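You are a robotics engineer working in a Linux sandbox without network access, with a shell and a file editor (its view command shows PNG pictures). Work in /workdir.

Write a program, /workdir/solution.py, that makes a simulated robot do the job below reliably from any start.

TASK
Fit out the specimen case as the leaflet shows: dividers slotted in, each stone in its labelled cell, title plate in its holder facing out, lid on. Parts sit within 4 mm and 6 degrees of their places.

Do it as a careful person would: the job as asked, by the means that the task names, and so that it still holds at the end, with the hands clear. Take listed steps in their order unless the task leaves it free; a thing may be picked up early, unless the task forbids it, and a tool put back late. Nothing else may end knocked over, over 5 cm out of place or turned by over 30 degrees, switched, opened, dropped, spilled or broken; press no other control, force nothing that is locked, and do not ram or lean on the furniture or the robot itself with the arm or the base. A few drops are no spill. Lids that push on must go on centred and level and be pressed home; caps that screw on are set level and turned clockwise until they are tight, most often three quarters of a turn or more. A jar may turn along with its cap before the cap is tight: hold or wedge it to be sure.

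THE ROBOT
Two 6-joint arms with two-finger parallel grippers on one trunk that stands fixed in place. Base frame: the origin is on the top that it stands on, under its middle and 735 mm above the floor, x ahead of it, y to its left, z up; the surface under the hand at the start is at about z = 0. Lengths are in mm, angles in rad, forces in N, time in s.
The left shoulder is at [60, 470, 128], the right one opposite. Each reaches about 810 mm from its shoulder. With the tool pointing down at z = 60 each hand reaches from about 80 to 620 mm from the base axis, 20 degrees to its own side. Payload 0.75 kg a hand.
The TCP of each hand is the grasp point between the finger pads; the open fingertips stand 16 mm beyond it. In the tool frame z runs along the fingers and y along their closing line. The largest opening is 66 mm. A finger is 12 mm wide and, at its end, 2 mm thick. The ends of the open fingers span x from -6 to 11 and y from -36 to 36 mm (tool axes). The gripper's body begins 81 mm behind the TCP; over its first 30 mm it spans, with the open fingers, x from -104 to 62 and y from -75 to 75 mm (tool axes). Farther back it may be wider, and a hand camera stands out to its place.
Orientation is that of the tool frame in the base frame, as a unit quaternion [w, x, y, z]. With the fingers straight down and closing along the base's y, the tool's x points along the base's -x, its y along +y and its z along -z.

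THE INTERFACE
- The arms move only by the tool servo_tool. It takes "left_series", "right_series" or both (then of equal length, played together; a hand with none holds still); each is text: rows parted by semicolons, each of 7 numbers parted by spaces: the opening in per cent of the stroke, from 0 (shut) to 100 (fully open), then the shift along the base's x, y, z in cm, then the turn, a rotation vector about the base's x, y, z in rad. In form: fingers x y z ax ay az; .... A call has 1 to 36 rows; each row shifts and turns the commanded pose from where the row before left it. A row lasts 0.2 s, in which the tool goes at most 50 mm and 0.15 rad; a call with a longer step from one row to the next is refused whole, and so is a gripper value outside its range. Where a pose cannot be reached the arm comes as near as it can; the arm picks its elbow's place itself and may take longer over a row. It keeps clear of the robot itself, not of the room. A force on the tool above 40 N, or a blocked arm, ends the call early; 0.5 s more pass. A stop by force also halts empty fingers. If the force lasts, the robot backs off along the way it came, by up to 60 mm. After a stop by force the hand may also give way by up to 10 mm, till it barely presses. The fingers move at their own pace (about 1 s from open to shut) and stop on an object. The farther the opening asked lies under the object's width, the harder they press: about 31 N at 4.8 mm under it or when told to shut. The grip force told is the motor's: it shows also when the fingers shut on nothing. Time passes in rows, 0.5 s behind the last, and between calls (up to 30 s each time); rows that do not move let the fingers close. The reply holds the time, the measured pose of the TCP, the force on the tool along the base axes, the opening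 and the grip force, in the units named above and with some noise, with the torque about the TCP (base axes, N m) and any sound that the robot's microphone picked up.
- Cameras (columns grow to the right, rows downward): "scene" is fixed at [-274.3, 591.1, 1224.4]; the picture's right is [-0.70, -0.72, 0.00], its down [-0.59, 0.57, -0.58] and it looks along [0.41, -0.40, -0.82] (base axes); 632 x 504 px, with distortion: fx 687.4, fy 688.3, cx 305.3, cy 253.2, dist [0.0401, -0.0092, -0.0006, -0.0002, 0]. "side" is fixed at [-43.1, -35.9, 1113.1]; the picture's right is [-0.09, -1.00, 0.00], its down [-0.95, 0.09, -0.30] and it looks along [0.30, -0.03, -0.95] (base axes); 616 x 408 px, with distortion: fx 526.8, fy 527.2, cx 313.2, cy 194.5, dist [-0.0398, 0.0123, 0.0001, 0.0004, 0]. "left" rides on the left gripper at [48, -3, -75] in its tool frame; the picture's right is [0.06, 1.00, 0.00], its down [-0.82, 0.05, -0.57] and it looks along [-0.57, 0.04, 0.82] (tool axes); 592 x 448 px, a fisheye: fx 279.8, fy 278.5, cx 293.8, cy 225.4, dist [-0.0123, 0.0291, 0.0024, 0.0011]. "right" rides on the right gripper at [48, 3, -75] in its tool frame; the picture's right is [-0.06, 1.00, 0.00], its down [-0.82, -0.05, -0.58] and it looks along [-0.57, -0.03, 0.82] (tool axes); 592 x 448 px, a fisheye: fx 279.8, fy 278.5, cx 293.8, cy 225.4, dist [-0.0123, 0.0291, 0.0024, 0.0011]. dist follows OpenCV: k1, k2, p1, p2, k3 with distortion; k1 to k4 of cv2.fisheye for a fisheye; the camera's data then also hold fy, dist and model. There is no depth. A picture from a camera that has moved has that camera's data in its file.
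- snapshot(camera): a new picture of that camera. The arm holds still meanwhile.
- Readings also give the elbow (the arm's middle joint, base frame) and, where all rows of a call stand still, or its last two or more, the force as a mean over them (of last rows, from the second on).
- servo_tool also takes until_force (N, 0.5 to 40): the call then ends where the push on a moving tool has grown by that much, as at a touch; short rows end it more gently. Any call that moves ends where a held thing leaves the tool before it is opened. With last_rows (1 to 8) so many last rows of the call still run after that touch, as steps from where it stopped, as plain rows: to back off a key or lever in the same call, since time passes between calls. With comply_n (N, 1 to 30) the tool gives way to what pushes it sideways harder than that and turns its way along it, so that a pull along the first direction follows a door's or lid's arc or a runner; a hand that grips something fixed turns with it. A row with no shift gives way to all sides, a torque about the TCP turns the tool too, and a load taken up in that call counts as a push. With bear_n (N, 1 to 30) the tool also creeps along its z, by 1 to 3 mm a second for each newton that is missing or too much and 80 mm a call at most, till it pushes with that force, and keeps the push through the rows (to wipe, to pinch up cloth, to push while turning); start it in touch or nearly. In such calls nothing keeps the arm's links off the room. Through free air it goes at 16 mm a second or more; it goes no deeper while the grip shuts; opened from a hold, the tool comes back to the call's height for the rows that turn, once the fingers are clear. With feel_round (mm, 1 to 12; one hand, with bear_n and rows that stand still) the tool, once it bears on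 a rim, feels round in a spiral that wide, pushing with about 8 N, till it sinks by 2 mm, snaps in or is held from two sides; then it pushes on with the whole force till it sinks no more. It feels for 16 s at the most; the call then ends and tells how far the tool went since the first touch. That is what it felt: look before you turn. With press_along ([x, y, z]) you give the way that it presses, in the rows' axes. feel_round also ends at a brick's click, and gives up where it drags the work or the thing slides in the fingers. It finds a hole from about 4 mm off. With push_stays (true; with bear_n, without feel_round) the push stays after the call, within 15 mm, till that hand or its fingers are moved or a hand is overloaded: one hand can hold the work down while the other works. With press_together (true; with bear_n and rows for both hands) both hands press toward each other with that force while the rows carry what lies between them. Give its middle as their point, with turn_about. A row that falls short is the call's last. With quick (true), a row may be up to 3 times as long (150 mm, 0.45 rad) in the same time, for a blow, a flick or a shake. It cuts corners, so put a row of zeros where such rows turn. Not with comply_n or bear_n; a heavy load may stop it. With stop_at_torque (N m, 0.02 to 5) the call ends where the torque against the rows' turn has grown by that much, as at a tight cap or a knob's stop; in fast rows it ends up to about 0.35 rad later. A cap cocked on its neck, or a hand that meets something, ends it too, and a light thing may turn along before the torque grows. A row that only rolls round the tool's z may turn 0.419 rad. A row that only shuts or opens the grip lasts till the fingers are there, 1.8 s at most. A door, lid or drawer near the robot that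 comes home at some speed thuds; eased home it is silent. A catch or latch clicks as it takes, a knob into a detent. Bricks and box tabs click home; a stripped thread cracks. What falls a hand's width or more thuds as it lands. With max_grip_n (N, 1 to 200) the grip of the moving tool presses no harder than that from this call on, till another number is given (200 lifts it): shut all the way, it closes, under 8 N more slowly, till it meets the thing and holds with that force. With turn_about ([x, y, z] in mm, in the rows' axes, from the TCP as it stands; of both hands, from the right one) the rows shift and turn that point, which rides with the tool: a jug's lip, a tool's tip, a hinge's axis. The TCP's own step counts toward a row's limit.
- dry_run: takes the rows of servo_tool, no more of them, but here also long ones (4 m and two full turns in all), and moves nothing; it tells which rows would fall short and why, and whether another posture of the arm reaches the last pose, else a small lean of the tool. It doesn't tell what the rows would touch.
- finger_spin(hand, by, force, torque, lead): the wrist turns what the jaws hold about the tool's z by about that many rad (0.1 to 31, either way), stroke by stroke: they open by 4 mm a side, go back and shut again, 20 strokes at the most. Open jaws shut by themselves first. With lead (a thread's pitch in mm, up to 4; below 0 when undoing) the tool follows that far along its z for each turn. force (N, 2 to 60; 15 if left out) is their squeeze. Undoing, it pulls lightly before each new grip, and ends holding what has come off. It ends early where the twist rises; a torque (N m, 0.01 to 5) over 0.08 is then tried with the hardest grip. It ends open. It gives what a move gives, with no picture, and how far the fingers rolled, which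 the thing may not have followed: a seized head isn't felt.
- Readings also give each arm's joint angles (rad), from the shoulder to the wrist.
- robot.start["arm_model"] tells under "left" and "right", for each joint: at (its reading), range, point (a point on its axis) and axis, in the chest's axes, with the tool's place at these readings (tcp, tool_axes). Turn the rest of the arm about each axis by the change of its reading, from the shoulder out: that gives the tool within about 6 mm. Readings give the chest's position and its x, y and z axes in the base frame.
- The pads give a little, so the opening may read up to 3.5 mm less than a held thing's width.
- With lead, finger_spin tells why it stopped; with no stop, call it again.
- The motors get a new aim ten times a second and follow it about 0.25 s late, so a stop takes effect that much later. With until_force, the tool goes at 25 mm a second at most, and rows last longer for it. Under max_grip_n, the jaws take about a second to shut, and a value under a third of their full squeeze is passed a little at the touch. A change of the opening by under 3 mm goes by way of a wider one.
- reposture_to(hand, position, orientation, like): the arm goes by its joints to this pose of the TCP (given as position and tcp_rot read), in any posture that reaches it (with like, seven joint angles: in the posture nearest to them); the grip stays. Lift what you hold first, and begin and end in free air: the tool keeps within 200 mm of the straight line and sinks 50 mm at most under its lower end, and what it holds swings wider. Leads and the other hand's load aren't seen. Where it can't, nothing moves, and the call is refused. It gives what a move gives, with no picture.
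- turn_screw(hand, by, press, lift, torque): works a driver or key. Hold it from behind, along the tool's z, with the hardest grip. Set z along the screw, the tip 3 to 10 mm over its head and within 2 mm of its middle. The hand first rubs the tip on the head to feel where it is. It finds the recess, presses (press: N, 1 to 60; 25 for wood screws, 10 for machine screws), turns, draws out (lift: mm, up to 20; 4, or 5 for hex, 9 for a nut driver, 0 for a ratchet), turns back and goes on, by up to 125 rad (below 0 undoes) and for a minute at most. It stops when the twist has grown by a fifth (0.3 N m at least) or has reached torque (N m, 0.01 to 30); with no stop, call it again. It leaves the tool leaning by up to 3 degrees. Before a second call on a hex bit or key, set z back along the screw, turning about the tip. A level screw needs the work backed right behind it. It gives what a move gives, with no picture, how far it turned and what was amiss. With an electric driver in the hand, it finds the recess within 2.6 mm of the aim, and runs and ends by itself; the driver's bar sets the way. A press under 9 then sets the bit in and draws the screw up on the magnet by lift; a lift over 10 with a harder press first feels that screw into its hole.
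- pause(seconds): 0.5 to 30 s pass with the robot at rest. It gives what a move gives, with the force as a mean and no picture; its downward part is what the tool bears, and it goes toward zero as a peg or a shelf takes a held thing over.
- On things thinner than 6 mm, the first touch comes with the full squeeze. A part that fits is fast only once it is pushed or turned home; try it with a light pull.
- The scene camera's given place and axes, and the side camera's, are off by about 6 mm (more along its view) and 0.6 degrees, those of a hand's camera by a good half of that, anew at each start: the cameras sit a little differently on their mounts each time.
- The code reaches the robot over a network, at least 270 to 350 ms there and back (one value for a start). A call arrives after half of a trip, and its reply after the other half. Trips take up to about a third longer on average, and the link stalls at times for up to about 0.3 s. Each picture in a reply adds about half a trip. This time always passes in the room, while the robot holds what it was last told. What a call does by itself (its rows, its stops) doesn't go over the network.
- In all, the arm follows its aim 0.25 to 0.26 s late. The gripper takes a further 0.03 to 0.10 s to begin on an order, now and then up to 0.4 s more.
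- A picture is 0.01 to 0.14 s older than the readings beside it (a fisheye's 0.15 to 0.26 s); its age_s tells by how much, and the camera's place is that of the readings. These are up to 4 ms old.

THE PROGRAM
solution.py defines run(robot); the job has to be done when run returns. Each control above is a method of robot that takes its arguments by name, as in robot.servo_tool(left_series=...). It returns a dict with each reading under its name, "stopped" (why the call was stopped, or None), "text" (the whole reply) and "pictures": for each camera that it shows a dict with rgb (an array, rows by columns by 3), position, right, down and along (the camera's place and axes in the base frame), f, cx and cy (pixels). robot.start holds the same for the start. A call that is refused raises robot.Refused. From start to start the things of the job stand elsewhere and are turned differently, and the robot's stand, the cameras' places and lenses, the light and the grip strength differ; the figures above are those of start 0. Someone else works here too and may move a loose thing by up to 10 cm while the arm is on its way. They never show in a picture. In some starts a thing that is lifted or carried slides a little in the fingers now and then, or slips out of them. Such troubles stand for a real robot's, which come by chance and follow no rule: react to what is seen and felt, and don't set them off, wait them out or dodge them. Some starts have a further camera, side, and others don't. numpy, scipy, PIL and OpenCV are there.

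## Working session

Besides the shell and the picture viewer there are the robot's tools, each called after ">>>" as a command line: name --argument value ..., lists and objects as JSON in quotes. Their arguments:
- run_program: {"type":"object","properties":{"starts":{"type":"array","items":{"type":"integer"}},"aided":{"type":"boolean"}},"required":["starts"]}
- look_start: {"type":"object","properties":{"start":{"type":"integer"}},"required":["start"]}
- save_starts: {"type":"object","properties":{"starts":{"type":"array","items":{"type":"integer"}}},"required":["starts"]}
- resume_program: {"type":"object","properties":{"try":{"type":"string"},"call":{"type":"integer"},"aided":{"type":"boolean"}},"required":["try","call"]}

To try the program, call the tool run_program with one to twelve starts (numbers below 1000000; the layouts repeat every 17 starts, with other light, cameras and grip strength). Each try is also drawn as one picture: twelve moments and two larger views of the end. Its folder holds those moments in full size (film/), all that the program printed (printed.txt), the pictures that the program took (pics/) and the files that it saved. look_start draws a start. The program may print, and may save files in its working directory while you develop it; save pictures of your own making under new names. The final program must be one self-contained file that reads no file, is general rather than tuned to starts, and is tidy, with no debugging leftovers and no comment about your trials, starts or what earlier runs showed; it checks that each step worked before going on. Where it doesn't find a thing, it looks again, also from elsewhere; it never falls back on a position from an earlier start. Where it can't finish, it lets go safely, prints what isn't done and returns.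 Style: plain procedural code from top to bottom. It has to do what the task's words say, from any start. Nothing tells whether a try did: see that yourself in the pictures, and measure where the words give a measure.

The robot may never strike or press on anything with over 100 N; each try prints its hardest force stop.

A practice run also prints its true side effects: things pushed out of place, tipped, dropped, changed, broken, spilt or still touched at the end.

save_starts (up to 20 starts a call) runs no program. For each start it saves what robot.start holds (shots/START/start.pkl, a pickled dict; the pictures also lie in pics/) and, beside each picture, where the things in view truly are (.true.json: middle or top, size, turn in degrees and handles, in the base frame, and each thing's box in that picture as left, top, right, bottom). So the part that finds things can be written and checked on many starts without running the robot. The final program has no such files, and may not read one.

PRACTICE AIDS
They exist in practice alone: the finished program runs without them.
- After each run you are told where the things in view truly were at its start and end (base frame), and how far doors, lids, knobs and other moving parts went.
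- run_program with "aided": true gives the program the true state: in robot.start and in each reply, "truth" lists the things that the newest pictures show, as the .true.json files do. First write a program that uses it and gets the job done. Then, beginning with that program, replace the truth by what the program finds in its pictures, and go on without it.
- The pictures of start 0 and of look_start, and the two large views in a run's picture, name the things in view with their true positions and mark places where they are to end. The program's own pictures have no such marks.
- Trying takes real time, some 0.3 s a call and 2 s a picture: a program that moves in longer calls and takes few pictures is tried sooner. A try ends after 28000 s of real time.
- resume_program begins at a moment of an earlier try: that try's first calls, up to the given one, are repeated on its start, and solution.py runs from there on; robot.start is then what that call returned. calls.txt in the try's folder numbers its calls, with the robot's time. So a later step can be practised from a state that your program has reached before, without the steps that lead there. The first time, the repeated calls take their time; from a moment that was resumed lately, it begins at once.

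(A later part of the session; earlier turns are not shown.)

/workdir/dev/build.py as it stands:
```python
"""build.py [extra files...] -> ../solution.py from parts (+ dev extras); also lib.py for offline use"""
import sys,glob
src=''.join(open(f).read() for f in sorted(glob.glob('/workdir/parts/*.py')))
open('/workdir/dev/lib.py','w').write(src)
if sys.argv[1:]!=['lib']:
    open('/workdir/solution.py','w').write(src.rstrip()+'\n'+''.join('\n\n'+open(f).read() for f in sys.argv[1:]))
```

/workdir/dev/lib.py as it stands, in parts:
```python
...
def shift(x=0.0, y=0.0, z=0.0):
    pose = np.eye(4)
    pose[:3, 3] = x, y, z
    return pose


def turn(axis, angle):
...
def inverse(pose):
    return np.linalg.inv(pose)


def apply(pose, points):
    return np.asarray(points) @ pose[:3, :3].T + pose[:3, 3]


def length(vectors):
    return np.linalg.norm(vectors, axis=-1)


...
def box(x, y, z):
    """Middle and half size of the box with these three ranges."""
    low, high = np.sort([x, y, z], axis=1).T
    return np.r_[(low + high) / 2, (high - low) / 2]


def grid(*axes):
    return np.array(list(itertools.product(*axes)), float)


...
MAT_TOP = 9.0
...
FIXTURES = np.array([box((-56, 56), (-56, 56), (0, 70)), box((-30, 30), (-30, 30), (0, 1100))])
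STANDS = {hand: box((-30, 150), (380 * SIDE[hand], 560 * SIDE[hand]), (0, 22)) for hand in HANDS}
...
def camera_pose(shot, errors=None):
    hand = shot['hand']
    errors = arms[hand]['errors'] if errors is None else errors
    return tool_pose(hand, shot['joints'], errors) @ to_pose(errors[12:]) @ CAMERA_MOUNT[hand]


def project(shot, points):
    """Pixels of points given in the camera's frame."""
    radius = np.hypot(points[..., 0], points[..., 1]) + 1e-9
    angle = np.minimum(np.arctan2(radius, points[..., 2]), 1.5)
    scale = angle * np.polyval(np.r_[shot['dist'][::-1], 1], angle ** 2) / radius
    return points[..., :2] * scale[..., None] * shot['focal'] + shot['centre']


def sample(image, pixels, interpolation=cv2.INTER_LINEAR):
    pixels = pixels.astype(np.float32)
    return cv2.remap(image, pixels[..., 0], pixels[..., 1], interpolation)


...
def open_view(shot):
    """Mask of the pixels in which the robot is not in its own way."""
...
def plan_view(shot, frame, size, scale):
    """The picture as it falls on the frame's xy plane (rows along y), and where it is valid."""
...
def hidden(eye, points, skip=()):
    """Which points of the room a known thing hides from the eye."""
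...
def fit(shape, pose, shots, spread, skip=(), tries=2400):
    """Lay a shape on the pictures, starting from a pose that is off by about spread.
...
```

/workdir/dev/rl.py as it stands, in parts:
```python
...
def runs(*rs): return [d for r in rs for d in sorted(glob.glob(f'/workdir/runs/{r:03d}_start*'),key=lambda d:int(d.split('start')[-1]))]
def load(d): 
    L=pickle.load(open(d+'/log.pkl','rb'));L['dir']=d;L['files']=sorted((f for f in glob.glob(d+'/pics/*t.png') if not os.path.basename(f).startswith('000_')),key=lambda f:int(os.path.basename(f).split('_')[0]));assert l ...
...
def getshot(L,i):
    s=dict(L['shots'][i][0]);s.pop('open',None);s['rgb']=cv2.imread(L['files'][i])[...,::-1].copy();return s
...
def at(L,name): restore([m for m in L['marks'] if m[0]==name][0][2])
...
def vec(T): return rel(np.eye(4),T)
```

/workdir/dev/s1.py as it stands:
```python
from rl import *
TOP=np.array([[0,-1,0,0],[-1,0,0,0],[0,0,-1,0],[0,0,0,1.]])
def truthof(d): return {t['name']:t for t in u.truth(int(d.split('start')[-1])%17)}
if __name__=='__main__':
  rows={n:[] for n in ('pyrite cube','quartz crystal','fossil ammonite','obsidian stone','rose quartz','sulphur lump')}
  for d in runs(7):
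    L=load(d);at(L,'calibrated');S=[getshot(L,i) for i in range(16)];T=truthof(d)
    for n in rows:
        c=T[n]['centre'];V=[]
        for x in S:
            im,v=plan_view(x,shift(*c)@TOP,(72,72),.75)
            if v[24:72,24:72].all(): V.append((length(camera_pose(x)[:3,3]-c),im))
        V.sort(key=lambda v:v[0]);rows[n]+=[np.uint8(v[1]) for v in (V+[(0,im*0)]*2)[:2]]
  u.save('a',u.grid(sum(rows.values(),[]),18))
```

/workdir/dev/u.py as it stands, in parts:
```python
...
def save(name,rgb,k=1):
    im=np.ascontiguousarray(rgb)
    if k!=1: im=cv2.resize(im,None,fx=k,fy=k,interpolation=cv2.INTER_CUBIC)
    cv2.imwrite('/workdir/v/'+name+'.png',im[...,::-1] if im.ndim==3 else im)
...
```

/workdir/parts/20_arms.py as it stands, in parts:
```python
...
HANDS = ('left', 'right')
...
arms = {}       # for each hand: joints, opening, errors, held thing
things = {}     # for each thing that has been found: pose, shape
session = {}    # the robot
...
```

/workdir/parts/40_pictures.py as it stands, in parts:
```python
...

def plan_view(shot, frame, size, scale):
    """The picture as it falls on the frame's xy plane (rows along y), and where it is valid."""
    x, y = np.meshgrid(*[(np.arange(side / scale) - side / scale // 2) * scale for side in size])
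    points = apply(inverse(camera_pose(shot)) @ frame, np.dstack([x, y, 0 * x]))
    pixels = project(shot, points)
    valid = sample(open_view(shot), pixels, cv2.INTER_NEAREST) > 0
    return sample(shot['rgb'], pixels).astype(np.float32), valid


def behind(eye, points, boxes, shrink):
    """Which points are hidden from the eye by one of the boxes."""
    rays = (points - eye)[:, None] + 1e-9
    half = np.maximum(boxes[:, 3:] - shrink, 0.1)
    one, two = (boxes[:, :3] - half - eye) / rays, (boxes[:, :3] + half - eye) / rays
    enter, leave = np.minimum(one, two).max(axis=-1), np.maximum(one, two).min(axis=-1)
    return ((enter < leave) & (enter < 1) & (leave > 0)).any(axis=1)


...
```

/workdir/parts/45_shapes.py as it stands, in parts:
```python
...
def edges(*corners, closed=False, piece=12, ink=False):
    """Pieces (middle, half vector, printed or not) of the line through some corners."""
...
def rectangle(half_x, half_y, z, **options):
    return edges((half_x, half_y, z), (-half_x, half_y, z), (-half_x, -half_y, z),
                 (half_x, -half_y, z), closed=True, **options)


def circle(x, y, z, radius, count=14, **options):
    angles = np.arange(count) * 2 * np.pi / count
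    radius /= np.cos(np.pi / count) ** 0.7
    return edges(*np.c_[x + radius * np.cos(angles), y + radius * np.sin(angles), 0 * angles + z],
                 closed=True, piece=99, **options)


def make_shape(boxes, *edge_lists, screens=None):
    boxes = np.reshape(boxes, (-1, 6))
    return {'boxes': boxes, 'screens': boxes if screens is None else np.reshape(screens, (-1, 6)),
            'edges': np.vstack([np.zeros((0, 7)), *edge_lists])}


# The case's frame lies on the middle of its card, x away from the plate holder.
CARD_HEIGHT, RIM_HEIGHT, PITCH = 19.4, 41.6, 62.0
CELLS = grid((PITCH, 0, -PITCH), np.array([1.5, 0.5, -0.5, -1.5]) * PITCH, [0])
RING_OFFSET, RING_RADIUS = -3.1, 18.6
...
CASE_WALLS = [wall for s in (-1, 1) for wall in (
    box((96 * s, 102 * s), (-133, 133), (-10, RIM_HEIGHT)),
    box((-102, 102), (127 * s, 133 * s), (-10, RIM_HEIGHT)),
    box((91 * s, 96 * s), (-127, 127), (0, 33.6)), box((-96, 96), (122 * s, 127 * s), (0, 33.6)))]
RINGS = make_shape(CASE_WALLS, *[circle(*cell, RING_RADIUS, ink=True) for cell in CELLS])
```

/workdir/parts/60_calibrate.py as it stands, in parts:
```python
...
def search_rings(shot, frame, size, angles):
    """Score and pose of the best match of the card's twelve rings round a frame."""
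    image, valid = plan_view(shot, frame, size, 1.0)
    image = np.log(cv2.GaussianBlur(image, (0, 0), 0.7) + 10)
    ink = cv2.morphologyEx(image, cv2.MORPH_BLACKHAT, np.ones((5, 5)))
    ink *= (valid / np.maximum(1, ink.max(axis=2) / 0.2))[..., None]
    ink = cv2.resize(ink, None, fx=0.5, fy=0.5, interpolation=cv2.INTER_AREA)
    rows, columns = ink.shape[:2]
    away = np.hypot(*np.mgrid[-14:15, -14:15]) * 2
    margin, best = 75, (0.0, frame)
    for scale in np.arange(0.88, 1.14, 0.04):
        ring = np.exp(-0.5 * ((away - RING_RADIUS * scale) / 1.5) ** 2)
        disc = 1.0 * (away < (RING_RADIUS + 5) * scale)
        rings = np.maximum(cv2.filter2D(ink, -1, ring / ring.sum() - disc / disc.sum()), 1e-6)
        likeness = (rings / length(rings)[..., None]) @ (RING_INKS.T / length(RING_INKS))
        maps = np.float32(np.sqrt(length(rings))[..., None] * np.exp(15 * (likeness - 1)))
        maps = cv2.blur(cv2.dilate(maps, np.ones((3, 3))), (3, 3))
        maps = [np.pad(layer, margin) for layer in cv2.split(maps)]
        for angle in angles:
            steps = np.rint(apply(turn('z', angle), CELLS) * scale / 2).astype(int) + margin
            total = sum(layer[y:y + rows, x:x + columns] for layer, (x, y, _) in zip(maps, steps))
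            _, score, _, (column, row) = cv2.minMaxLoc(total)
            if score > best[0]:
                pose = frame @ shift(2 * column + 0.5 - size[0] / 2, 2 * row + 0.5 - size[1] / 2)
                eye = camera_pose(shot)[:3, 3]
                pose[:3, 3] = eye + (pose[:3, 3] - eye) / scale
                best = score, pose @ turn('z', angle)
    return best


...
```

View /workdir/v/a.png

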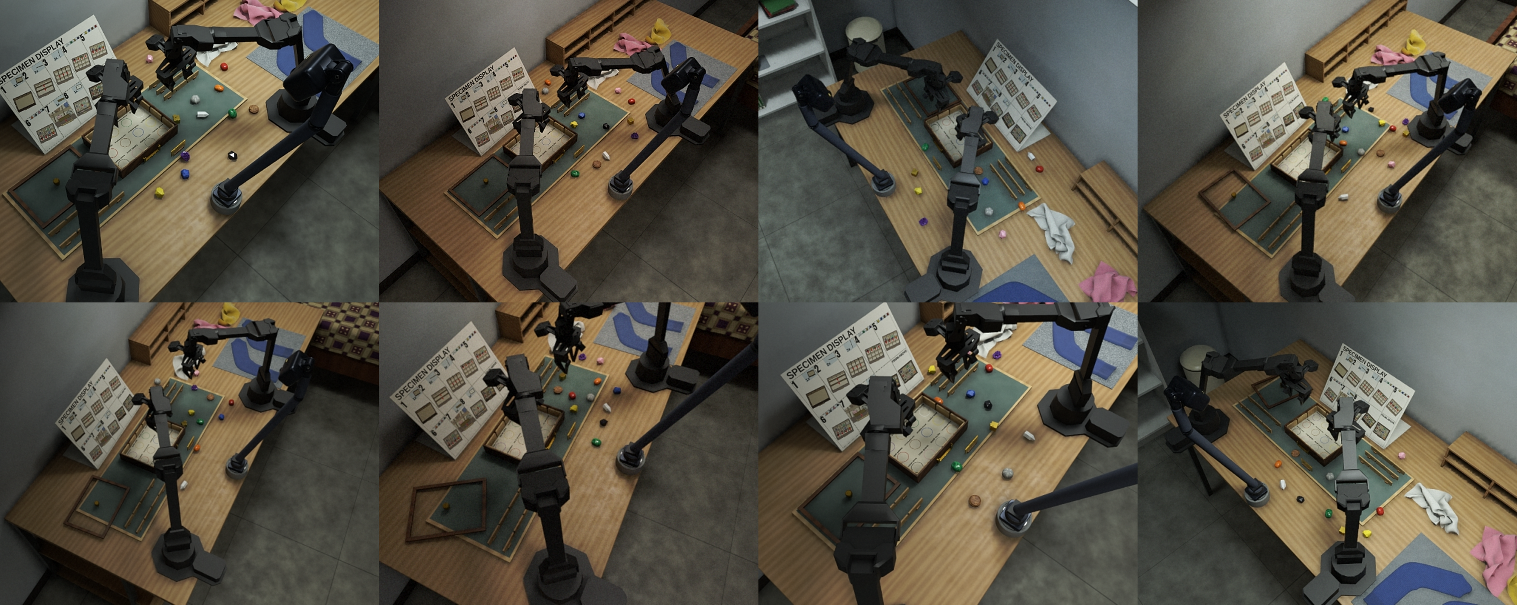

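```bash
cd /workdir; python - <<'E'
p='parts/45_shapes.py'
s=open(p).read()
s=s.rstrip()+'''
CASE = make_shape(
    CASE_WALLS + [box((-96, 96), (-127, 127), (-10, 0)), box((-109.3, -102), (-39.5, 39.5), (-8, 17.5))],
    *[circle(*cell + (RING_OFFSET, 0, 0), RING_RADIUS, ink=True) for cell in CELLS],
    rectangle(102, 133, RIM_HEIGHT), rectangle(91, 122, LINER_HEIGHT), rectangle(91, 122, 0, piece=24),
    rectangle(102, 133, -10, piece=24), screens=CASE_WALLS)

# The lid's frame lies on the middle of its top.
LID_BARS = [bar for s in (-1, 1) for bar in (box((83.7 * s, 95.5 * s), (-126.3, 126.3), (-8, 0)),
                                             box((-95.5, 95.5), (114.3 * s, 126.3 * s), (-8, 0)))]
KNOB = box((-7, 7), (-7, 7), (0, 21.5))
LID = make_shape([box((-95.5, 95.5), (-126.3, 126.3), (-8, 0)), KNOB],
                 rectangle(95.5, 126.3, 0), rectangle(83.7, 114.3, 0), rectangle(95.5, 126.3, -8, piece=24),
                 circle(0, 0, 21.5, 9.2, count=12), screens=LID_BARS)


def slab(half_length, half_width, half_height, notches=(), notched_edge=1):
    """A strip that stands along x round its middle, notched from its upper or lower edge."""
    x, z = half_length, half_height
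    lines = [edges((end, -half_width, level), (end, half_width, level))
             for end in (-x, x) for level in (-z, z)]
    for y in (-half_width, half_width):
        outline = [(x, y, -z), (-x, y, -z), (-x, y, z)]
        for place in notches:
            outline += [(place - 2.2, y, z), (place - 2.2, y, 0), (place + 2.2, y, 0), (place + 2.2, y, z)]
        lines.append(edges(*np.array(outline + [(x, y, z)]) * (1, 1, notched_edge), closed=True, piece=10))
    return make_shape([(0, 0, 0, x, half_width, z)], *lines)


LONG_DIVIDER = slab(126.5, 2, 13, (-PITCH, 0, PITCH))
SHORT_DIVIDER = slab(95.5, 2, 13, (-PITCH / 2, PITCH / 2), -1)
PLATE = slab(35, 1.9, 15.5)

MAT_SIZE = np.array([160, 440])
MAT = make_shape([box(*np.outer(MAT_SIZE, (-1, 1)), (-9, 0))], rectangle(*MAT_SIZE, 2, piece=24),
                 rectangle(*MAT_SIZE - 10, 2, piece=24), screens=[])
# The leaflet's frame lies on the middle of its lower edge; it leans back along x.
LEAFLET = make_shape(
    [box((0.46 * z, 190), (-215, 215), (z, z + 20)) for z in range(0, 280, 20)],
    edges((129, 213, 276), (0, 213, 1), (0, -213, 1), (129, -213, 276), piece=16),
    screens=[box((0.47 * z + 24, 150), (-208, 208), (z, z + 40)) for z in range(0, 240, 40)])


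'''
s=s.replace("CARD_HEIGHT, RIM_HEIGHT, PITCH = 19.4, 41.6, 62.0","CARD_HEIGHT, LINER_HEIGHT, RIM_HEIGHT, PITCH = 19.4, 33.6, 41.6, 62.0")
s=s.replace("box((91 * s, 96 * s), (-127, 127), (0, 33.6)), box((-96, 96), (122 * s, 127 * s), (0, 33.6)))]","box((91 * s, 96 * s), (-127, 127), (0, LINER_HEIGHT)),\n    box((-96, 96), (122 * s, 127 * s), (0, LINER_HEIGHT)))]")
open(p,'w').write(s)
E
cat > parts/70_search.py <<'E'
# --------------------------------------------------------------------------
# Searching for things by their outlines
# --------------------------------------------------------------------------

TABLE_MIDDLE, TABLE_SIZE = np.array([380, 0]), (780, 1380)


def plan_points(frame, size, scale):
    x, y = np.meshgrid(*[(np.arange(side / scale) - side / scale // 2) * scale for side in size])
    return apply(frame, np.dstack([x, y, 0 * x]))


def nearness(shot, points):
    """The weight of a picture for some points: the more squarely it looks down on them, the more."""
    rays = camera_pose(shot)[:3, 3] - points
    return np.float32(np.maximum(rays[..., 2], 0) / length(rays)) ** 5


def footprint(thing, points, margin):
    """Which points lie over a thing, seen from above."""
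    corners = np.vstack([apply(thing['pose'], part[:3] + part[3:] * grid(*[(-1, 1)] * 3))
                         for part in thing['shape']['boxes']])
    outline = cv2.convexHull(np.float32(corners[:, :2]))[:, 0]
    sides = np.roll(outline, -1, axis=0) - outline
    outward = np.float32(sides[:, ::-1] * [1, -1] / (length(sides)[:, None] + 1e-9))
    return (np.float32(points[..., :2]) @ outward.T - (outline * outward).sum(axis=1)).max(axis=-1) < margin


def plan_edges(shots, frame, size):
    """The edges in a level plane that the pictures agree on, as vectors of twice their angle."""
    points = plan_points(frame, size, 8)
    total, weight = 0, 0.1
    for shot in shots:
        image, valid = plan_view(shot, frame, size, 1.0)
        image = np.log(cv2.GaussianBlur(image, (0, 0), 0.7) + 10)
        dx, dy = (cv2.Sobel(image, -1, order, 1 - order, scale=0.125) for order in (1, 0))
        vectors = cv2.merge([cv2.transform(part, np.ones((1, 3))) for part in (dy * dy - dx * dx, -2 * dx * dy)])
        share = cv2.resize(nearness(shot, points), size) * valid
        vectors *= (share / (cv2.magnitude(*cv2.split(vectors)) + 0.04 ** 2))[..., None]
        total, weight = total + vectors, weight + share
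    total = total / weight[..., None]
    return total - cv2.blur(total, (21, 21))


def search(shape, lie, shots, middle, size, count, avoid):
    """Likely poses, best first, of a shape that lies like this but is shifted and turned."""
    middles, halves = apply(lie, shape['edges'][:, :3]), shape['edges'][:, 3:6] @ lie[:3, :3].T
    levels, counts = np.unique(middles[:, 2].round(1), return_counts=True)
    level = levels[counts > len(middles) / 10].max()
    top = np.abs(middles[:, 2] - level) < 0.1
    frame = shift(*middle, level)
    vectors = plan_edges(shots, frame, size)
    vectors = cv2.resize(cv2.GaussianBlur(vectors, (0, 0), 1.2), None, fx=0.5, fy=0.5, interpolation=cv2.INTER_NEAREST)
    points = plan_points(frame, size, 2)
    for name in avoid:
        vectors[footprint(things[name], points, 6)] = 0
    reach = int(length(middles[top, :2]).max() / 2) + 2
    layers = [np.pad(layer, reach) for layer in cv2.split(vectors)]
    rows, columns = vectors.shape[:2]
    best, best_angle = np.zeros((2, rows, columns), np.float32)
    thinning = 1 + top.sum() // 70
    for angle in np.arange(-np.pi / 2, np.pi / 2, max(2 / reach, 0.015)):
        score = np.zeros((rows, columns), np.float32)
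        steps = np.rint(apply(turn('z', angle), middles[top]) / 2).astype(int) + reach
        doubled = 2 * (np.arctan2(halves[top, 1], halves[top, 0]) + angle).round(3) % (2 * np.pi)
        for direction in np.unique(doubled.round(2)):
            layer = layers[0] * np.float32(np.cos(direction)) + layers[1] * np.float32(np.sin(direction))
            for x, y, _ in steps[doubled.round(2) == direction][::thinning]:
                score += layer[y:y + rows, x:x + columns]
        best_angle[score > best] = angle
        np.maximum(best, score, out=best)
    poses = []
    for _ in range(count):
        _, score, _, (column, row) = cv2.minMaxLoc(best)
        poses.append(shift(*points[row, column, :2]) @ turn('z', best_angle[row, column]) @ lie)
        best[length(points - points[row, column]) < 8] = 0
        best[footprint({'pose': poses[-1], 'shape': shape}, points, 8) & (length(points - points[row, column]) < 3 * reach * (len(shape['boxes']) == 1))] = 0
        print('   cand', vec(poses[-1])[[0, 1, 5]], round(score / top.sum() * thinning, 3))
    return poses


def best_views(shots, shape, pose, count):
    """The pictures that show a shape best."""
    points = apply(pose, shape['edges'][::3, :3])

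    def worth(shot):
        local = apply(inverse(camera_pose(shot)), points)
        seen = sample(open_view(shot), project(shot, local)[None], cv2.INTER_NEAREST)[0]
        return (seen / length(local)).sum()

    return sorted(shots, key=worth, reverse=True)[:count]


E
cd dev; python build.py lib; cat > f1.py <<'E'
from s1 import *
lib.vec=vec
import sys
for d in [runs(7)[int(k)] for k in sys.argv[1:]]:
    L=load(d);at(L,'calibrated');S=[getshot(L,i) for i in range(16)];things.clear();print(d)
    things['case']=dict(shape=CASE,pose=session['card']@shift(3.1))
    for name,shape,lie,n,sp in (('mat',MAT,shift(z=9),2,(3,3,1,.1,.1,.5)),('leaflet',LEAFLET,shift(),4,(3,8,.5,.1,1,1)),('lid',LID,shift(z=18),3,(2,2,2,1,1,1)),('long',LONG_DIVIDER,shift(z=22),4,(4,2,1,.2,1,1)),('short',SHORT_DIVIDER,shift(z=22),6,(4,2,1,.2,1,1)),('plate',PLATE,shift(z=24.5),4,(4,2,1,.2,1,2))):
        t=time.time();print(name)
        P=search(shape,lie,S,TABLE_MIDDLE,TABLE_SIZE,n,[k for k in things if k!='mat']);t1=time.time()
        for k,p in enumerate(P):
            q,share,cnt=fit(shape,p,best_views(S,shape,p,4),sp);print('     ',vec(q),round(share,2),int(cnt))
            if k<dict(long=2,short=3).get(name,1): things[name+str(k)*(name!='mat')]=dict(shape=shape,pose=q)
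        print('  t',round(t1-t,1),round(time.time()-t1,1))
E
python f1.py 0
```

```text
/workdir/runs/007_start0
mat
   cand [382.    -2.     0.24] 0.185
   cand [664.   278.   -90.01] 0.097
      [381.56  -1.94   7.26   0.07  -0.43  -0.14] 0.69 310
      [662.41 277.08   8.35   0.03  -0.08 -90.14] 0.31 167
  t 2.9 0.2
leaflet
   cand [282.   598.   -90.01] 0.543
   cand [290.   598.   -90.01] 0.537
   cand [266.   598.   -90.01] 0.537
   cand [304.   598.   -90.01] 0.53
      [279.01 597.48   0.01   0.65   0.66 -89.86] 0.61 23
      [285.89 597.52   0.04   0.6    0.58 -89.82] 0.62 22
      [265.5  597.5    0.06   0.42   0.43 -89.78] 0.56 21
      [296.84 597.55   0.03   0.63   0.59 -89.82] 0.62 23
  t 2.1 0.1
lid
   cand [468.   376.    81.17] 0.255
   cand [470.   388.    81.17] 0.196
   cand [456.   378.    81.17] 0.188
      [468.9  376.23  18.2    0.41   1.04  80.9 ] 0.83 309
      [470.8  387.92  18.17   0.21   1.37  80.81] 0.66 226
      [457.33 378.08  18.51   0.61   1.07  80.86] 0.66 237
  t 2.1 0.2
long
   cand [ 116.   -594.     -0.09] 0.286
   cand [308.   292.   -90.01] 0.27
   cand [254.   292.   -90.01] 0.259
   cand [ 442.   -332.     89.83] 0.247
      [ 118.7  -596.     19.61    0.03    1.02   -0.46] 0.42 98
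      [309.15 293.75  23.54  -0.09   0.21 -90.14] 0.86 254
      [254.23 293.79  23.15   0.01   0.17 -90.11] 0.89 270
      [ 442.62 -333.28   21.39   -0.24    0.01   89.75] 0.73 198
  t 2.2 0.3
short
   cand [ 442.   -302.    -90.01] 0.325
   cand [ 482.   -302.    -90.01] 0.293
   cand [ 126.   -622.     -3.47] 0.229
   cand [ 522.   -302.    -90.01] 0.229
   cand [ 88.   660.    -1.13] 0.222
   cand [254.   258.   -90.01] 0.211
      [ 443.   -302.35   20.91    0.17   -0.13  -90.15] 0.9 228
      [ 482.7  -302.51   21.59   -0.02    0.09  -90.15] 0.9 241
      [ 122.27 -619.04   24.98    0.01   -0.3    -4.44] 0.44 64
      [ 522.74 -302.55   21.65    0.13    0.14  -90.15] 0.84 225
      [ 86.36 659.24  21.97  -0.03  -0.41  -0.2 ] 0.52 34
      [253.93 262.77  22.31   0.08   0.1  -90.1 ] 0.87 234
  t 2.1 0.3
plate
   cand [ 580.   -162.    -90.01] 0.361
   cand [248.   -82.   -90.01] 0.322
   cand [392.   644.   -65.88] 0.292
   cand [ 176.   -470.    -90.01] 0.29
      [ 581.23 -163.84   22.47   -0.7    -0.72  -90.83] 0.46 57
      [248.35 -81.56  24.36   0.02  -0.02 -90.45] 0.78 94
      [391.2  645.16  24.6    0.02   0.03 -65.68] 0.6 4
      [ 174.81 -464.32   25.41   -0.06   -0.03  -90.63] 0.3 35
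  t 1.9 0.2
```

```bash
cd /workdir; python - <<'E'
p='parts/40_pictures.py'
s=open(p).read()
a=s.index('def plan_view');b=s.index('def behind')
s=s[:a]+'''def plan_points(frame, size, scale):
    """Points in rows (along y) and columns (along x) that tile a rectangle round a frame."""
    x, y = np.meshgrid(*[(np.arange(round(side / scale)) + 0.5) * scale - side / 2 for side in size])
    return apply(frame, np.dstack([x, y, 0 * x]))


def plan_view(shot, frame, size, scale):
    """The picture as it falls on a rectangle in the frame's xy plane, and where it is valid."""
    columns, rows = (round(side / scale) for side in size)
    coarse = 4 if columns % 4 == rows % 4 == 0 and columns > 200 else 1
    pixels = project(shot, plan_points(inverse(camera_pose(shot)) @ frame, size, scale * coarse))
    pixels = cv2.resize(np.float32(pixels), (columns, rows))
    valid = sample(open_view(shot), pixels, cv2.INTER_NEAREST) > 0
    return sample(shot['rgb'], pixels).astype(np.float32), valid


'''+s[b:]
open(p,'w').write(s)
p='parts/60_calibrate.py'
s=open(p).read()
s=s.replace("shift(2 * column + 0.5 - size[0] / 2, 2 * row + 0.5 - size[1] / 2)","shift(2 * column + 1 - size[0] / 2, 2 * row + 1 - size[1] / 2)")
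open(p,'w').write(s)
p='parts/70_search.py'
s=open(p).read()
a=s.index('def plan_points');b=s.index('def nearness')
s=s[:a]+s[b:]
a=s.index('def search(');b=s.index('def best_views')
s=s[:a]+'''def search(shape, lie, shots, middle, size, avoid):
    """Likely poses of a shape that lies like this, but is shifted and turned on the table."""
    middles, halves = apply(lie, shape['edges'][:, :3]), shape['edges'][:, 3:6] @ lie[:3, :3].T
    levels, counts = np.unique(middles[:, 2].round(1), return_counts=True)
    level = levels[counts > len(middles) / 10].max()
    top = np.flatnonzero(np.abs(middles[:, 2] - level) < 0.1)
    top = top[::1 + len(top) // 70]
    frame = shift(*middle, level)
    vectors = cv2.GaussianBlur(plan_edges(shots, frame, size), (0, 0), 1.0)
    vectors = cv2.resize(vectors, None, fx=0.5, fy=0.5, interpolation=cv2.INTER_AREA)
    points = plan_points(frame, size, 2)
    vectors[covered(points, avoid, 6)] = 0
    reach = int(length(middles[top, :2]).max() / 2) + 2
    across, diagonal = (np.pad(layer, reach) for layer in cv2.split(vectors))
    rows, columns = vectors.shape[:2]
    directions = (2 * np.arctan2(halves[top, 1], halves[top, 0]) + 1).round(3) % 6.283 - 1
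    best, best_angle = np.zeros((2, rows, columns), np.float32)
    for angle in np.arange(-np.pi / 2, np.pi / 2, max(1.6 / reach, 0.015)):
        score = np.zeros((rows, columns), np.float32)
        steps = np.rint(apply(turn('z', angle), middles[top]) / 2).astype(int) + reach
        for direction in np.unique(directions.round(2)):
            doubled = direction + 2 * angle
            layer = cv2.addWeighted(across, np.cos(doubled), diagonal, np.sin(doubled), 0)
            for x, y, _ in steps[directions.round(2) == direction]:
                score += layer[y:y + rows, x:x + columns]
        best_angle[score > best] = angle
        np.maximum(best, score, out=best)
    poses = []
    for _ in range(12):
        column, row = cv2.minMaxLoc(best)[3]
        poses.append(shift(*points[row, column, :2]) @ turn('z', best_angle[row, column]) @ lie)
        core = np.percentile(middles[top, :2], (15, 85), axis=0).T
        best[footprint(poses[-1] @ inverse(lie), [box(*core, (0, 0))], points, 8)
             & (np.abs(best_angle - best_angle[row, column]) < 0.3)] = 0
    return poses


'''+s[b:]
a=s.index('def footprint');b=s.index('def plan_edges')
s=s[:a]+'''def footprint(pose, boxes, points, margin):
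    """Which points lie over some boxes, seen from above."""
    corners = np.vstack([part[:3] + (part[3:] + 0.1) * grid(*[(-1, 1)] * 3) for part in boxes])
    outline = cv2.convexHull(np.float32(apply(pose, corners)[:, :2]))[:, 0]
    inside = np.ones(points.shape[:-1], bool)
    for corner, side in zip(outline, np.roll(outline, -1, axis=0) - outline):
        inside[inside] = (points[inside][:, :2] - corner) @ (side[::-1] * [1, -1]) < margin * length(side)
    return inside


def covered(points, names, margin):
    """Which points lie over one of these things or over a foot of the robot."""
    places = [(things[name]['pose'], things[name]['shape']['boxes']) for name in names]
    places += [(np.eye(4), [foot]) for foot in (FIXTURES[0], *STANDS.values())]
    return np.any([footprint(*place, points, margin) for place in places], axis=0)


'''+s[b:]
s=s.replace("TABLE_MIDDLE, TABLE_SIZE = np.array([380, 0]), (780, 1380)","TABLE_MIDDLE, TABLE_SIZE = (380, 0), (768, 1344)")
s=s.rstrip()+'''


def ranked_fits(shape, poses, shots, spread):
    """(quality, pose) for each pose after it has been fitted to the pictures, best first."""
    fits = [fit(shape, pose, best_views(shots, shape, pose, 4), spread) for pose in poses]
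    return sorted(((share * count / (count + 12), pose) for pose, share, count in fits),
                  key=lambda found: -found[0])


'''
open(p,'w').write(s)
E
cd dev; python build.py lib; cat > f1.py <<'E'
from s1 import *
import sys
for d in runs(int(sys.argv[1])):
    L=load(d);at(L,'calibrated');S=[getshot(L,i) for i in range(16)];things.clear();print(d);t=time.time()
    things['case']=dict(shape=CASE,pose=session['card']@shift(3.1))
    for name,shape,lie,n,sp in (('mat',MAT,shift(z=9),1,(3,3,1,.1,.1,.5)),('leaflet',LEAFLET,shift(),1,(3,12,.5,.1,1,1)),('lid',LID,shift(z=18),1,(2,2,2,1,1,1)),('long',LONG_DIVIDER,shift(z=22),2,(4,2,1,.2,1,1)),('short',SHORT_DIVIDER,shift(z=22),3,(4,2,1,.2,1,1)),('plate',PLATE,shift(z=24.5),1,(4,2,1,.2,1,2))):
        if name=='leaflet': P=search(shape,lie,S,(650,0),(300,800),['mat','case'])
        else: P=search(shape,lie,S,TABLE_MIDDLE,TABLE_SIZE,[k for k in things if k!='mat'])
        F=ranked_fits(shape,P,S,sp);print('  %-8s'%name,*[f'{vec(p).round(0 )[[0,1,2,5]].astype(int)} {q:.2f}' for q,p in F[:n+1]])
        for k,(q,p) in enumerate(F[:n]): things[name+str(k)*(n>1)]=dict(shape=shape,pose=p)
    print('  t',round(time.time()-t,1));pickle.dump(things,open(d+'/things.pkl','wb'))
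E
/usr/bin/time -v python f1.py 7 2>&1 | grep -v "^\s[A-Z]" ; 
```

```text
bash: line 186: /usr/bin/time: No such file or directory
```

```bash
cd /workdir/dev; echo "import resource;print(resource.getrusage(0).ru_maxrss/1e3)" >> f1.py; python f1.py 7
```

```text
/workdir/runs/007_start0
  mat      [384  -2   6   0] 0.65 [383 433   9   0] 0.46
  leaflet  [561  -4   1   0] 0.72 [ 561 -176    1    0] 0.48
  lid      [469 376  18  81] 0.80 [430 201  19  81] 0.46
  long     [254 294  23  90] 0.85 [254 294  23 -90] 0.85 [309 294  24  90] 0.82
  short    [ 483 -303   22   90] 0.86 [ 483 -303   22  -90] 0.86 [ 443 -302   21  -90] 0.85 [309 262  23 -90] 0.85
  plate    [248 -82  24 -90] 0.69 [309 386  26  90] 0.64
  t 12.1
/workdir/runs/007_start1
  mat      [377  49   8   0] 0.64 [376 478   8   0] 0.42
  leaflet  [581  14   3   2] 0.67 [ 585 -160   -1    2] 0.51
  lid      [433 345  17   0] 0.71 [369 572  12  90] 0.42
  long     [247 345  23  90] 0.77 [247 345  23 -90] 0.77 [ 479 -217   21   90] 0.69
  short    [ 480 -248   21  -90] 0.82 [ 480 -248   21   90] 0.82 [ 440 -248   21  -90] 0.79 [ 440 -248   21   90] 0.79
  plate    [244 -30  25 -90] 0.73 [301 442  24 -90] 0.52
  t 11.2
/workdir/runs/007_start2
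  mat      [382  48   8   0] 0.71 [ 381 -416    8    0] 0.39
  leaflet  [564  82   1   1] 0.75 [ 796 -226    0   -1] 0.50
  lid      [438 343  17   0] 0.81 [407 313  18  90] 0.46
  long     [253 344  21 -90] 0.84 [253 344  21  90] 0.84 [308 344  22  90] 0.80
  short    [ 483 -251   22   90] 0.85 [ 483 -251   22  -90] 0.85 [ 443 -251   22   90] 0.84 [ 443 -251   22  -90] 0.84
  plate    [248 -31  25 -90] 0.70 [308 383  23 -90] 0.66
  t 11.5
/workdir/runs/007_start3
  mat      [383 -50   7   0] 0.58 [73 18  7  0] 0.45
  leaflet  [569 -79   0   0] 0.70 [572 116   0  -1] 0.36
  lid      [438 245  17   0] 0.79 [617 249  19   0] 0.44
  long     [252 245  21 -90] 0.84 [252 245  21  90] 0.84 [307 245  21  90] 0.78
  short    [307 275  21  90] 0.77 [308 214  21 -90] 0.72 [ 484 -350   23  -90] 0.71 [ 484 -351   23   90] 0.71
  plate    [ 250 -132   25  -89] 0.70 [ 445 -290   23  -90] 0.53
  t 11.6
/workdir/runs/007_start4
  mat      [379  48   7   0] 0.71 [381 476   7   0] 0.48
  leaflet  [570  56   0  -3] 0.61 [ 562 -116    0   -3] 0.45
  lid      [438 343  17   0] 0.81 [259 363  13   0] 0.42
  long     [252 345  22 -90] 0.83 [307 345  23 -90] 0.82 [307 345  23  90] 0.82
  short    [ 479 -251   22  -90] 0.86 [ 479 -251   22   90] 0.86 [ 439 -251   22   90] 0.84 [ 439 -251   22  -90] 0.84
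  plate    [245 -30  25 -91] 0.75 [262 642  25  -1] 0.50
  t 11.8
/workdir/runs/007_start5
  mat      [381  50   7   0] 0.69 [384 486   8   0] 0.46
  leaflet  [571  51   0   1] 0.54 [573 -59   0   1] 0.53
  lid      [486 429  17   5] 0.76 [358 395  12 -90] 0.45
  long     [308 345  22 -90] 0.76 [308 345  22  90] 0.76 [253 345  23  90] 0.76
  short    [ 442 -250   21  -90] 0.80 [ 442 -250   21   90] 0.80 [ 481 -250   22  -90] 0.78 [ 481 -250   22   90] 0.78
  plate    [248 -30  25 -90] 0.70 [253 438  23  90] 0.55
  t 12.0
/workdir/runs/007_start6
  mat      [325  49   7   0] 0.65 [ 328 -421    9    1] 0.42
  leaflet  [523  27   2   3] 0.63 [ 721 -181    0   -2] 0.38
  lid      [379 345  17   0] 0.75 [359 555  16 -90] 0.42
  long     [248 344  22  90] 0.85 [248 344  22 -90] 0.85 [193 344  22 -90] 0.79
  short    [ 388 -250   22  -90] 0.85 [ 388 -250   22   90] 0.85 [ 428 -249   22  -90] 0.84 [ 468 -249   22  -90] 0.84
  plate    [191 -31  26 -90] 0.72 [193 442  23  91] 0.57
  t 12.0
/workdir/runs/007_start7
  mat      [377  51   7   0] 0.56 [66 -1  5  0] 0.48
  leaflet  [568  41   2   3] 0.60 [ 576 -129    0    2] 0.47
  lid      [494 388  20 -84] 0.72 [422 396  13  90] 0.44
  long     [246 347  22  90] 0.74 [246 347  22 -90] 0.73 [301 347  23 -90] 0.72
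  short    [ 439 -248   21  -90] 0.80 [ 439 -248   21   90] 0.80 [ 479 -248   21  -90] 0.76 [ 479 -249   21   90] 0.75
  plate    [243 -29  23 -90] 0.70 [301 437  25  90] 0.59
  t 12.2
/workdir/runs/007_start8
  mat      [374 -55   8   0] 0.56 [ 374 -481    8    0] 0.49
  leaflet  [566 -10   0   3] 0.58 [563 165   0   1] 0.47
  lid      [430 247  19   0] 0.76 [ 405 -569   10  -90] 0.40
  long     [244 246  24  90] 0.78 [244 246  24 -90] 0.78 [300 247  25 -90] 0.75
  short    [ 475 -347   22  -90] 0.79 [ 475 -347   22   90] 0.79 [ 435 -347   21   90] 0.74 [ 435 -347   21  -90] 0.74
  plate    [ 240 -128   25  -90] 0.73 [299 339  23 -89] 0.60
  t 12.5
252.9
```

```bash
cd /workdir/dev; cat > /tmp/a.py <<'E'
import sys; sys.path.insert(0,'/workdir/dev')
from s1 import *
D=[]
for d in runs(7):
    L=load(d);at(L,'calibrated');S=[getshot(L,i) for i in range(32)];T=pickle.load(open(d+'/things.pkl','rb'));D.append((S,T,copy.deepcopy(arms)))
def prof(name,p0,p1,n,lo,hi):
    "edge strength vs offset n"
    out=[]
    for S,T,A in D:
        arms.update(A);things.clear();things.update(T);offs=np.arange(lo,hi,.5);acc=0;w=0
        for x in S:
            P=np.linspace(p0,p1,40)[:,None]+offs[:,None]*np.array(n,float);W=apply(T[name]['pose'],P);cam=camera_pose(x)
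            px=project(x,apply(inverse(cam),W));v=sample(open_view(x),px,cv2.INTER_NEAREST).all(1)&~hidden(cam[:3,3],W[:,len(offs)//2],[name])&(length(W[:,0]-cam[:3,3])<400)
            if v.sum()<3: continue
            c=np.log(sample(x['rgb'].astype(np.float32),px)+10)[v];acc=acc+length(np.gradient(c,axis=1)).sum(0);w+=v.sum()
        if w==0: out.append(None);continue
        g=acc/w;k=[i for i in range(1,len(g)-1) if g[i]>g[i-1] and g[i]>g[i+1] and g[i]>.4*g.max()];out.append([float(offs[i]) for i in k])
    print(name,p0,n,out)
prof('mat',(0,-400,2),(0,400,2),(1,0,0),135,175);prof('mat',(0,-400,2),(0,400,2),(-1,0,0),135,175)
prof('mat',(-140,0,2),(140,0,2),(0,1,0),415,460);prof('mat',(-140,0,2),(140,0,2),(0,-1,0),415,460)
prof('leaflet',(0,0,1),(30,0,65),(0,1,0),195,235);prof('leaflet',(0,0,1),(30,0,65),(0,-1,0),195,235)
prof('leaflet',(45,0,97),(75,0,161),(0,1,0),195,235);prof('leaflet',(45,0,97),(75,0,161),(0,-1,0),195,235)
E
python /tmp/a.py
```

```text
mat (0, -400, 2) (1, 0, 0) [[140.5, 145.5, 152.0, 159.5, 173.0], [140.0, 142.0, 147.5, 149.5, 153.0, 160.5], [140.0, 142.0, 146.5, 150.5, 153.0, 160.5], [139.5, 141.0, 146.0, 148.5, 153.0, 158.0, 160.5], [141.0, 146.5, 150.5, 153.0, 160.5], [139.5, 153.0, 160.5], [139.5, 150.5, 153.0, 161.0], [136.0, 139.0, 140.0, 149.0, 152.5, 160.5], [138.5, 140.5, 143.0, 148.0, 153.0, 160.5]]
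mat (0, -400, 2) (-1, 0, 0) [[152.5, 160.0], [150.5, 158.5], [150.5, 158.0], [150.0, 157.5], [151.0, 158.5], [150.0, 158.0, 159.5], [137.5, 150.5, 158.5], [151.0, 159.5], [150.5, 158.0]]
mat (-140, 0, 2) (0, 1, 0) [[428.5, 440.5], [421.0, 428.0, 440.5], [421.0, 428.5, 440.5], [419.0, 421.5, 427.5, 440.0, 441.5], [421.0, 428.5, 440.5], [428.5, 440.0], [421.0, 424.0, 428.5, 440.5, 445.5], [428.5, 440.5, 445.5], [426.5, 434.5, 446.5, 448.5]]
mat (-140, 0, 2) (0, -1, 0) [[428.5, 440.5, 442.5], [425.0, 437.0, 439.0], [427.5, 439.5, 441.5], [429.5, 441.0], [426.5, 438.5, 440.5], [427.5, 439.5, 442.0], [426.5, 438.5, 440.5], [426.5, 438.5, 440.5], [419.0, 430.5]]
leaflet (0, 0, 1) (0, 1, 0) [[213.5], [209.5], [213.5], [209.0], [212.0], [197.5], [213.0], [214.0], [209.5]]
leaflet (0, 0, 1) (0, -1, 0) [[209.0], [197.0, 212.0, 216.5, 219.0], [207.5], [196.0, 198.5, 213.0], [197.5, 208.5], [213.0, 218.5, 227.0], [208.5, 210.0, 211.5], [209.0], [197.5, 200.5, 211.5, 215.5]]
leaflet (45, 0, 97) (0, 1, 0) [[213.0], [196.0, 209.5], [201.0, 213.5], [197.0, 209.5], [200.5, 203.5, 211.5, 215.5, 224.0], [203.5, 209.5, 211.5, 212.5, 215.0], [197.5, 198.5, 213.5], [213.5], [209.5]]
leaflet (45, 0, 97) (0, -1, 0) [[208.0, 209.5], [211.5], [207.5], [213.0], [208.0, 219.5], [225.5, 231.5], [199.0, 201.0, 207.0, 210.0, 225.5, 227.5, 230.5], [208.0], [213.0]]
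```

```bash
cd /workdir; python - <<'E'
p='parts/45_shapes.py'
s=open(p).read()
a=s.index('MAT_SIZE');b=s.index("# The leaflet's")
s=s[:a]+'''MAT = make_shape([box((-159.5, 159.5), (-440, 440), (-MAT_TOP, 0))], rectangle(159.5, 440, 0, piece=24),
                 rectangle(151.7, 428, 0, piece=24), screens=[])
'''+s[b:]
s=s.replace("(129, 213, 276), (0, 213, 1), (0, -213, 1), (129, -213, 276)","(129, 210.7, 276), (0, 210.7, 1), (0, -210.7, 1), (129, -210.7, 276)").replace("(-215, 215)","(-213, 213)").replace("(-208, 208)","(-205, 205)")
open(p,'w').write(s)
p='parts/70_search.py'
s=open(p).read()
s=s.replace("(np.abs(best_angle - best_angle[row, column]) < 0.3)","(np.abs(np.sin(best_angle - best_angle[row, column])) < 0.3)")
open(p,'w').write(s)
E
cat > parts/75_stones.py <<'E'
# --------------------------------------------------------------------------
# Finding the stones and telling them apart
# --------------------------------------------------------------------------

TONE_MIX = np.float32([[1, -1, 0], [0, -1, 1], [1 / 3, 1 / 3, 1 / 3]])
MAT_TINT, WOOD_TINT = np.array([-0.17, 0.03]), np.array([0.14, -0.2])


def tones(shot, frame, size, scale):
    """A plan view in logarithms of redness, blueness and lightness; the card counts as white."""
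    image, valid = plan_view(shot, frame, size, scale)
    return cv2.transform(np.log(image + 8), TONE_MIX) - arms[shot['hand']]['white'], valid


def learn_white(shots, card):
    for hand in HANDS:
        arms[hand]['white'] = np.float32(0)
        views = [tones(shot, card, (120, 180), 3) for shot in shots if shot['hand'] == hand]
        arms[hand]['white'] = np.median(np.vstack([view[valid] for view, valid in views]),
                                        axis=0) * np.float32([1, 1, 0])


def stone_spots(shots, middle, size, avoid, height=16):
    """Places, best first, where something of a stone's size stands out from the table or the mat."""
    frame = shift(*middle, height)
    points = plan_points(frame, size, 4)
    angles = np.arange(12) * np.pi / 6
    steps = np.rint(np.c_[np.cos(angles), np.sin(angles)] * 7).astype(int)
    total, weight = 0, 0.15
    for shot in shots:
        view, valid = tones(shot, frame, size, 2)
        view = cv2.GaussianBlur(cv2.resize(view, points.shape[1::-1], interpolation=cv2.INTER_AREA), (0, 0), 0.9)
        valid = cv2.erode(np.uint8(valid), np.ones((7, 7)))[::2, ::2] > 0
        ground = np.minimum(length(view[..., :2] - MAT_TINT), length(view[..., :2] - WOOD_TINT)) < 0.14
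        contrasts = [length((view - np.roll(view, step, (0, 1))) * np.float32([1, 1, 0.5])) for step in steps]
        contrast = np.sort(contrasts, axis=0)[2]
        around = np.mean([np.roll(ground, step, (0, 1)) for step in steps], axis=0)
        share = nearness(shot, points) * valid
        total = total + share * contrast / (contrast + 0.15) * np.minimum(around / 0.6, 1)
        weight = weight + share
    score = cv2.GaussianBlur(total / weight, (0, 0), 1.2) * ~covered(points, avoid, 8)
    spots = []
    while score.max() > 0.2 and len(spots) < 24:
        spots.append(points[np.unravel_index(score.argmax(), score.shape)])
        lib_scores.append(score.max())
        score[length(points - spots[-1]) < 28] = 0
    return spots


lib_scores = []
E
cd dev; python build.py lib; cat > f1.py <<'E'
from s1 import *
import sys
for d in runs(int(sys.argv[1])):
    L=load(d);at(L,'calibrated');S=[getshot(L,i) for i in range(16)];things.clear();print(d);t=time.time()
    things['case']=dict(shape=CASE,pose=session['card']@shift(3.1))
    for name,shape,lie,n,sp in (('mat',MAT,shift(z=9),1,(3,3,1,.1,.1,.5)),('leaflet',LEAFLET,shift(),1,(3,12,.5,.1,1,1)),('lid',LID,shift(z=18),1,(2,2,2,1,1,1)),('long',LONG_DIVIDER,shift(z=22),2,(4,2,1,.2,1,1)),('short',SHORT_DIVIDER,shift(z=22),3,(4,2,1,.2,1,1)),('plate',PLATE,shift(z=24.5),1,(4,2,1,.2,1,2))):
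        if name=='leaflet': P=search(shape,lie,S,(650,0),(304,800),['mat','case'])
        else: P=search(shape,lie,S,TABLE_MIDDLE,TABLE_SIZE,[k for k in things if k!='mat'])
        F=ranked_fits(shape,P,S,sp);print(' %s'%name,*[f'{q:.2f}' for q,p in F[:n+1]],end=';')
        for k,(q,p) in enumerate(F[:n]): things[name+str(k)*(n>1)]=dict(shape=shape,pose=p)
    print('  t',round(time.time()-t,1));pickle.dump(things,open(d+'/things.pkl','wb'))
E
python f1.py 7; cat > f2.py <<'E'
from s1 import *
import sys
rows=[]
for d in runs(int(sys.argv[1])):
    L=load(d);at(L,'calibrated');S=[getshot(L,i) for i in range(32)];things.clear();things.update(pickle.load(open(d+'/things.pkl','rb')));t=time.time()
    learn_white(S[16:],session['card']);lib.lib_scores.clear()
    P=stone_spots(S[:16],TABLE_MIDDLE,TABLE_SIZE,[k for k in things if k!='mat']);print(d,len(P),round(time.time()-t,1),np.array(lib.lib_scores));R=[]
    for p in P[:20]:
        x=max(S[:16],key=lambda x:nearness(x,p)*plan_view(x,shift(*p),(40,40),4)[1].all());R.append(np.uint8(255*(plan_view(x,shift(*p)@TOP,(72,72),1)[0]/255)**.7))
    rows+=R+[R[0]*0]*(20-len(R))
u.save('a',u.grid(rows,20))
E
python f2.py 7
```

```text
/workdir/runs/007_start0
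 mat 0.80 0.61; leaflet 0.80 0.47; lid 0.80 0.46; long 0.85 0.82 0.69; short 0.86 0.85 0.80 0.52; plate 0.69 0.33;  t 11.9
/workdir/runs/007_start1
 mat 0.73 0.53; leaflet 0.78 0.52; lid 0.71 0.42; long 0.77 0.68 0.64; short 0.82 0.79 0.71 0.50; plate 0.73 0.36;  t 11.9
/workdir/runs/007_start2
 mat 0.80 0.58; leaflet 0.74 0.44; lid 0.81 0.46; long 0.84 0.80 0.69; short 0.85 0.84 0.75 0.53; plate 0.70 0.40;  t 12.1
/workdir/runs/007_start3
 mat 0.69 0.51; leaflet 0.76 0.35; lid 0.79 0.43; long 0.84 0.78 0.64; short 0.71 0.65 0.64 0.52; plate 0.70 0.36;  t 11.6
/workdir/runs/007_start4
 mat 0.81 0.60; leaflet 0.66 0.46; lid 0.81 0.42; long 0.83 0.82 0.66; short 0.86 0.84 0.73 0.57; plate 0.75 0.50;  t 11.7
/workdir/runs/007_start5
 mat 0.81 0.56; leaflet 0.67 0.55; lid 0.76 0.45; long 0.76 0.76 0.62; short 0.80 0.78 0.66 0.35; plate 0.70 0.36;  t 12.0
/workdir/runs/007_start6
 mat 0.80 0.57; leaflet 0.77 0.44; lid 0.75 0.40; long 0.85 0.79 0.71; short 0.85 0.84 0.84 0.48; plate 0.72 0.37;  t 11.5
/workdir/runs/007_start7
 mat 0.70 0.50; leaflet 0.61 0.44; lid 0.72 0.39; long 0.73 0.72 0.67; short 0.80 0.76 0.65 0.38; plate 0.70 0.34;  t 11.5
/workdir/runs/007_start8
 mat 0.77 0.55; leaflet 0.61 0.45; lid 0.76 0.44; long 0.78 0.75 0.63; short 0.79 0.74 0.73 0.43; plate 0.73 0.54;  t 11.8
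/workdir/runs/007_start0 24 0.8 [0.83 0.8  0.79 0.78 0.76 0.74 0.74 0.65 0.64 0.6  0.6  0.56 0.55 0.54 0.54 0.52 0.52 0.51 0.5  0.48 0.47 0.47 0.47 0.47]
/workdir/runs/007_start1 24 0.7 [0.82 0.81 0.81 0.8  0.77 0.74 0.73 0.67 0.66 0.62 0.57 0.57 0.55 0.5  0.5  0.48 0.47 0.46 0.46 0.46 0.45 0.45 0.44 0.44]
/workdir/runs/007_start2 24 0.7 [0.8  0.77 0.76 0.75 0.75 0.73 0.72 0.71 0.65 0.63 0.63 0.58 0.57 0.56 0.51 0.5  0.5  0.5  0.49 0.49 0.49 0.48 0.48 0.48]
/workdir/runs/007_start3 24 0.7 [0.81 0.79 0.78 0.78 0.76 0.72 0.69 0.64 0.64 0.63 0.61 0.59 0.56 0.54 0.51 0.51 0.5  0.5  0.5  0.5  0.49 0.49 0.49 0.48]
/workdir/runs/007_start4 24 0.7 [0.81 0.8  0.76 0.75 0.71 0.71 0.7  0.69 0.68 0.62 0.58 0.57 0.57 0.53 0.51 0.5  0.49 0.48 0.48 0.46 0.46 0.45 0.45 0.45]
/workdir/runs/007_start5 24 0.7 [0.82 0.79 0.76 0.76 0.75 0.7  0.68 0.65 0.61 0.61 0.59 0.59 0.57 0.56 0.55 0.55 0.54 0.53 0.5  0.49 0.49 0.46 0.46 0.45]
/workdir/runs/007_start6 24 0.8 [0.82 0.82 0.8  0.76 0.76 0.74 0.71 0.7  0.63 0.56 0.56 0.55 0.54 0.54 0.52 0.52 0.52 0.48 0.48 0.48 0.48 0.47 0.47 0.46]
/workdir/runs/007_start7 24 0.7 [0.82 0.81 0.8  0.77 0.77 0.72 0.72 0.69 0.68 0.64 0.64 0.58 0.57 0.54 0.54 0.54 0.53 0.53 0.49 0.49 0.48 0.47 0.46 0.46]
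/workdir/runs/007_start8 24 0.7 [0.82 0.78 0.77 0.75 0.75 0.74 0.73 0.64 0.62 0.56 0.56 0.55 0.55 0.52 0.5  0.5  0.49 0.48 0.48 0.48 0.48 0.47 0.46 0.46]
```

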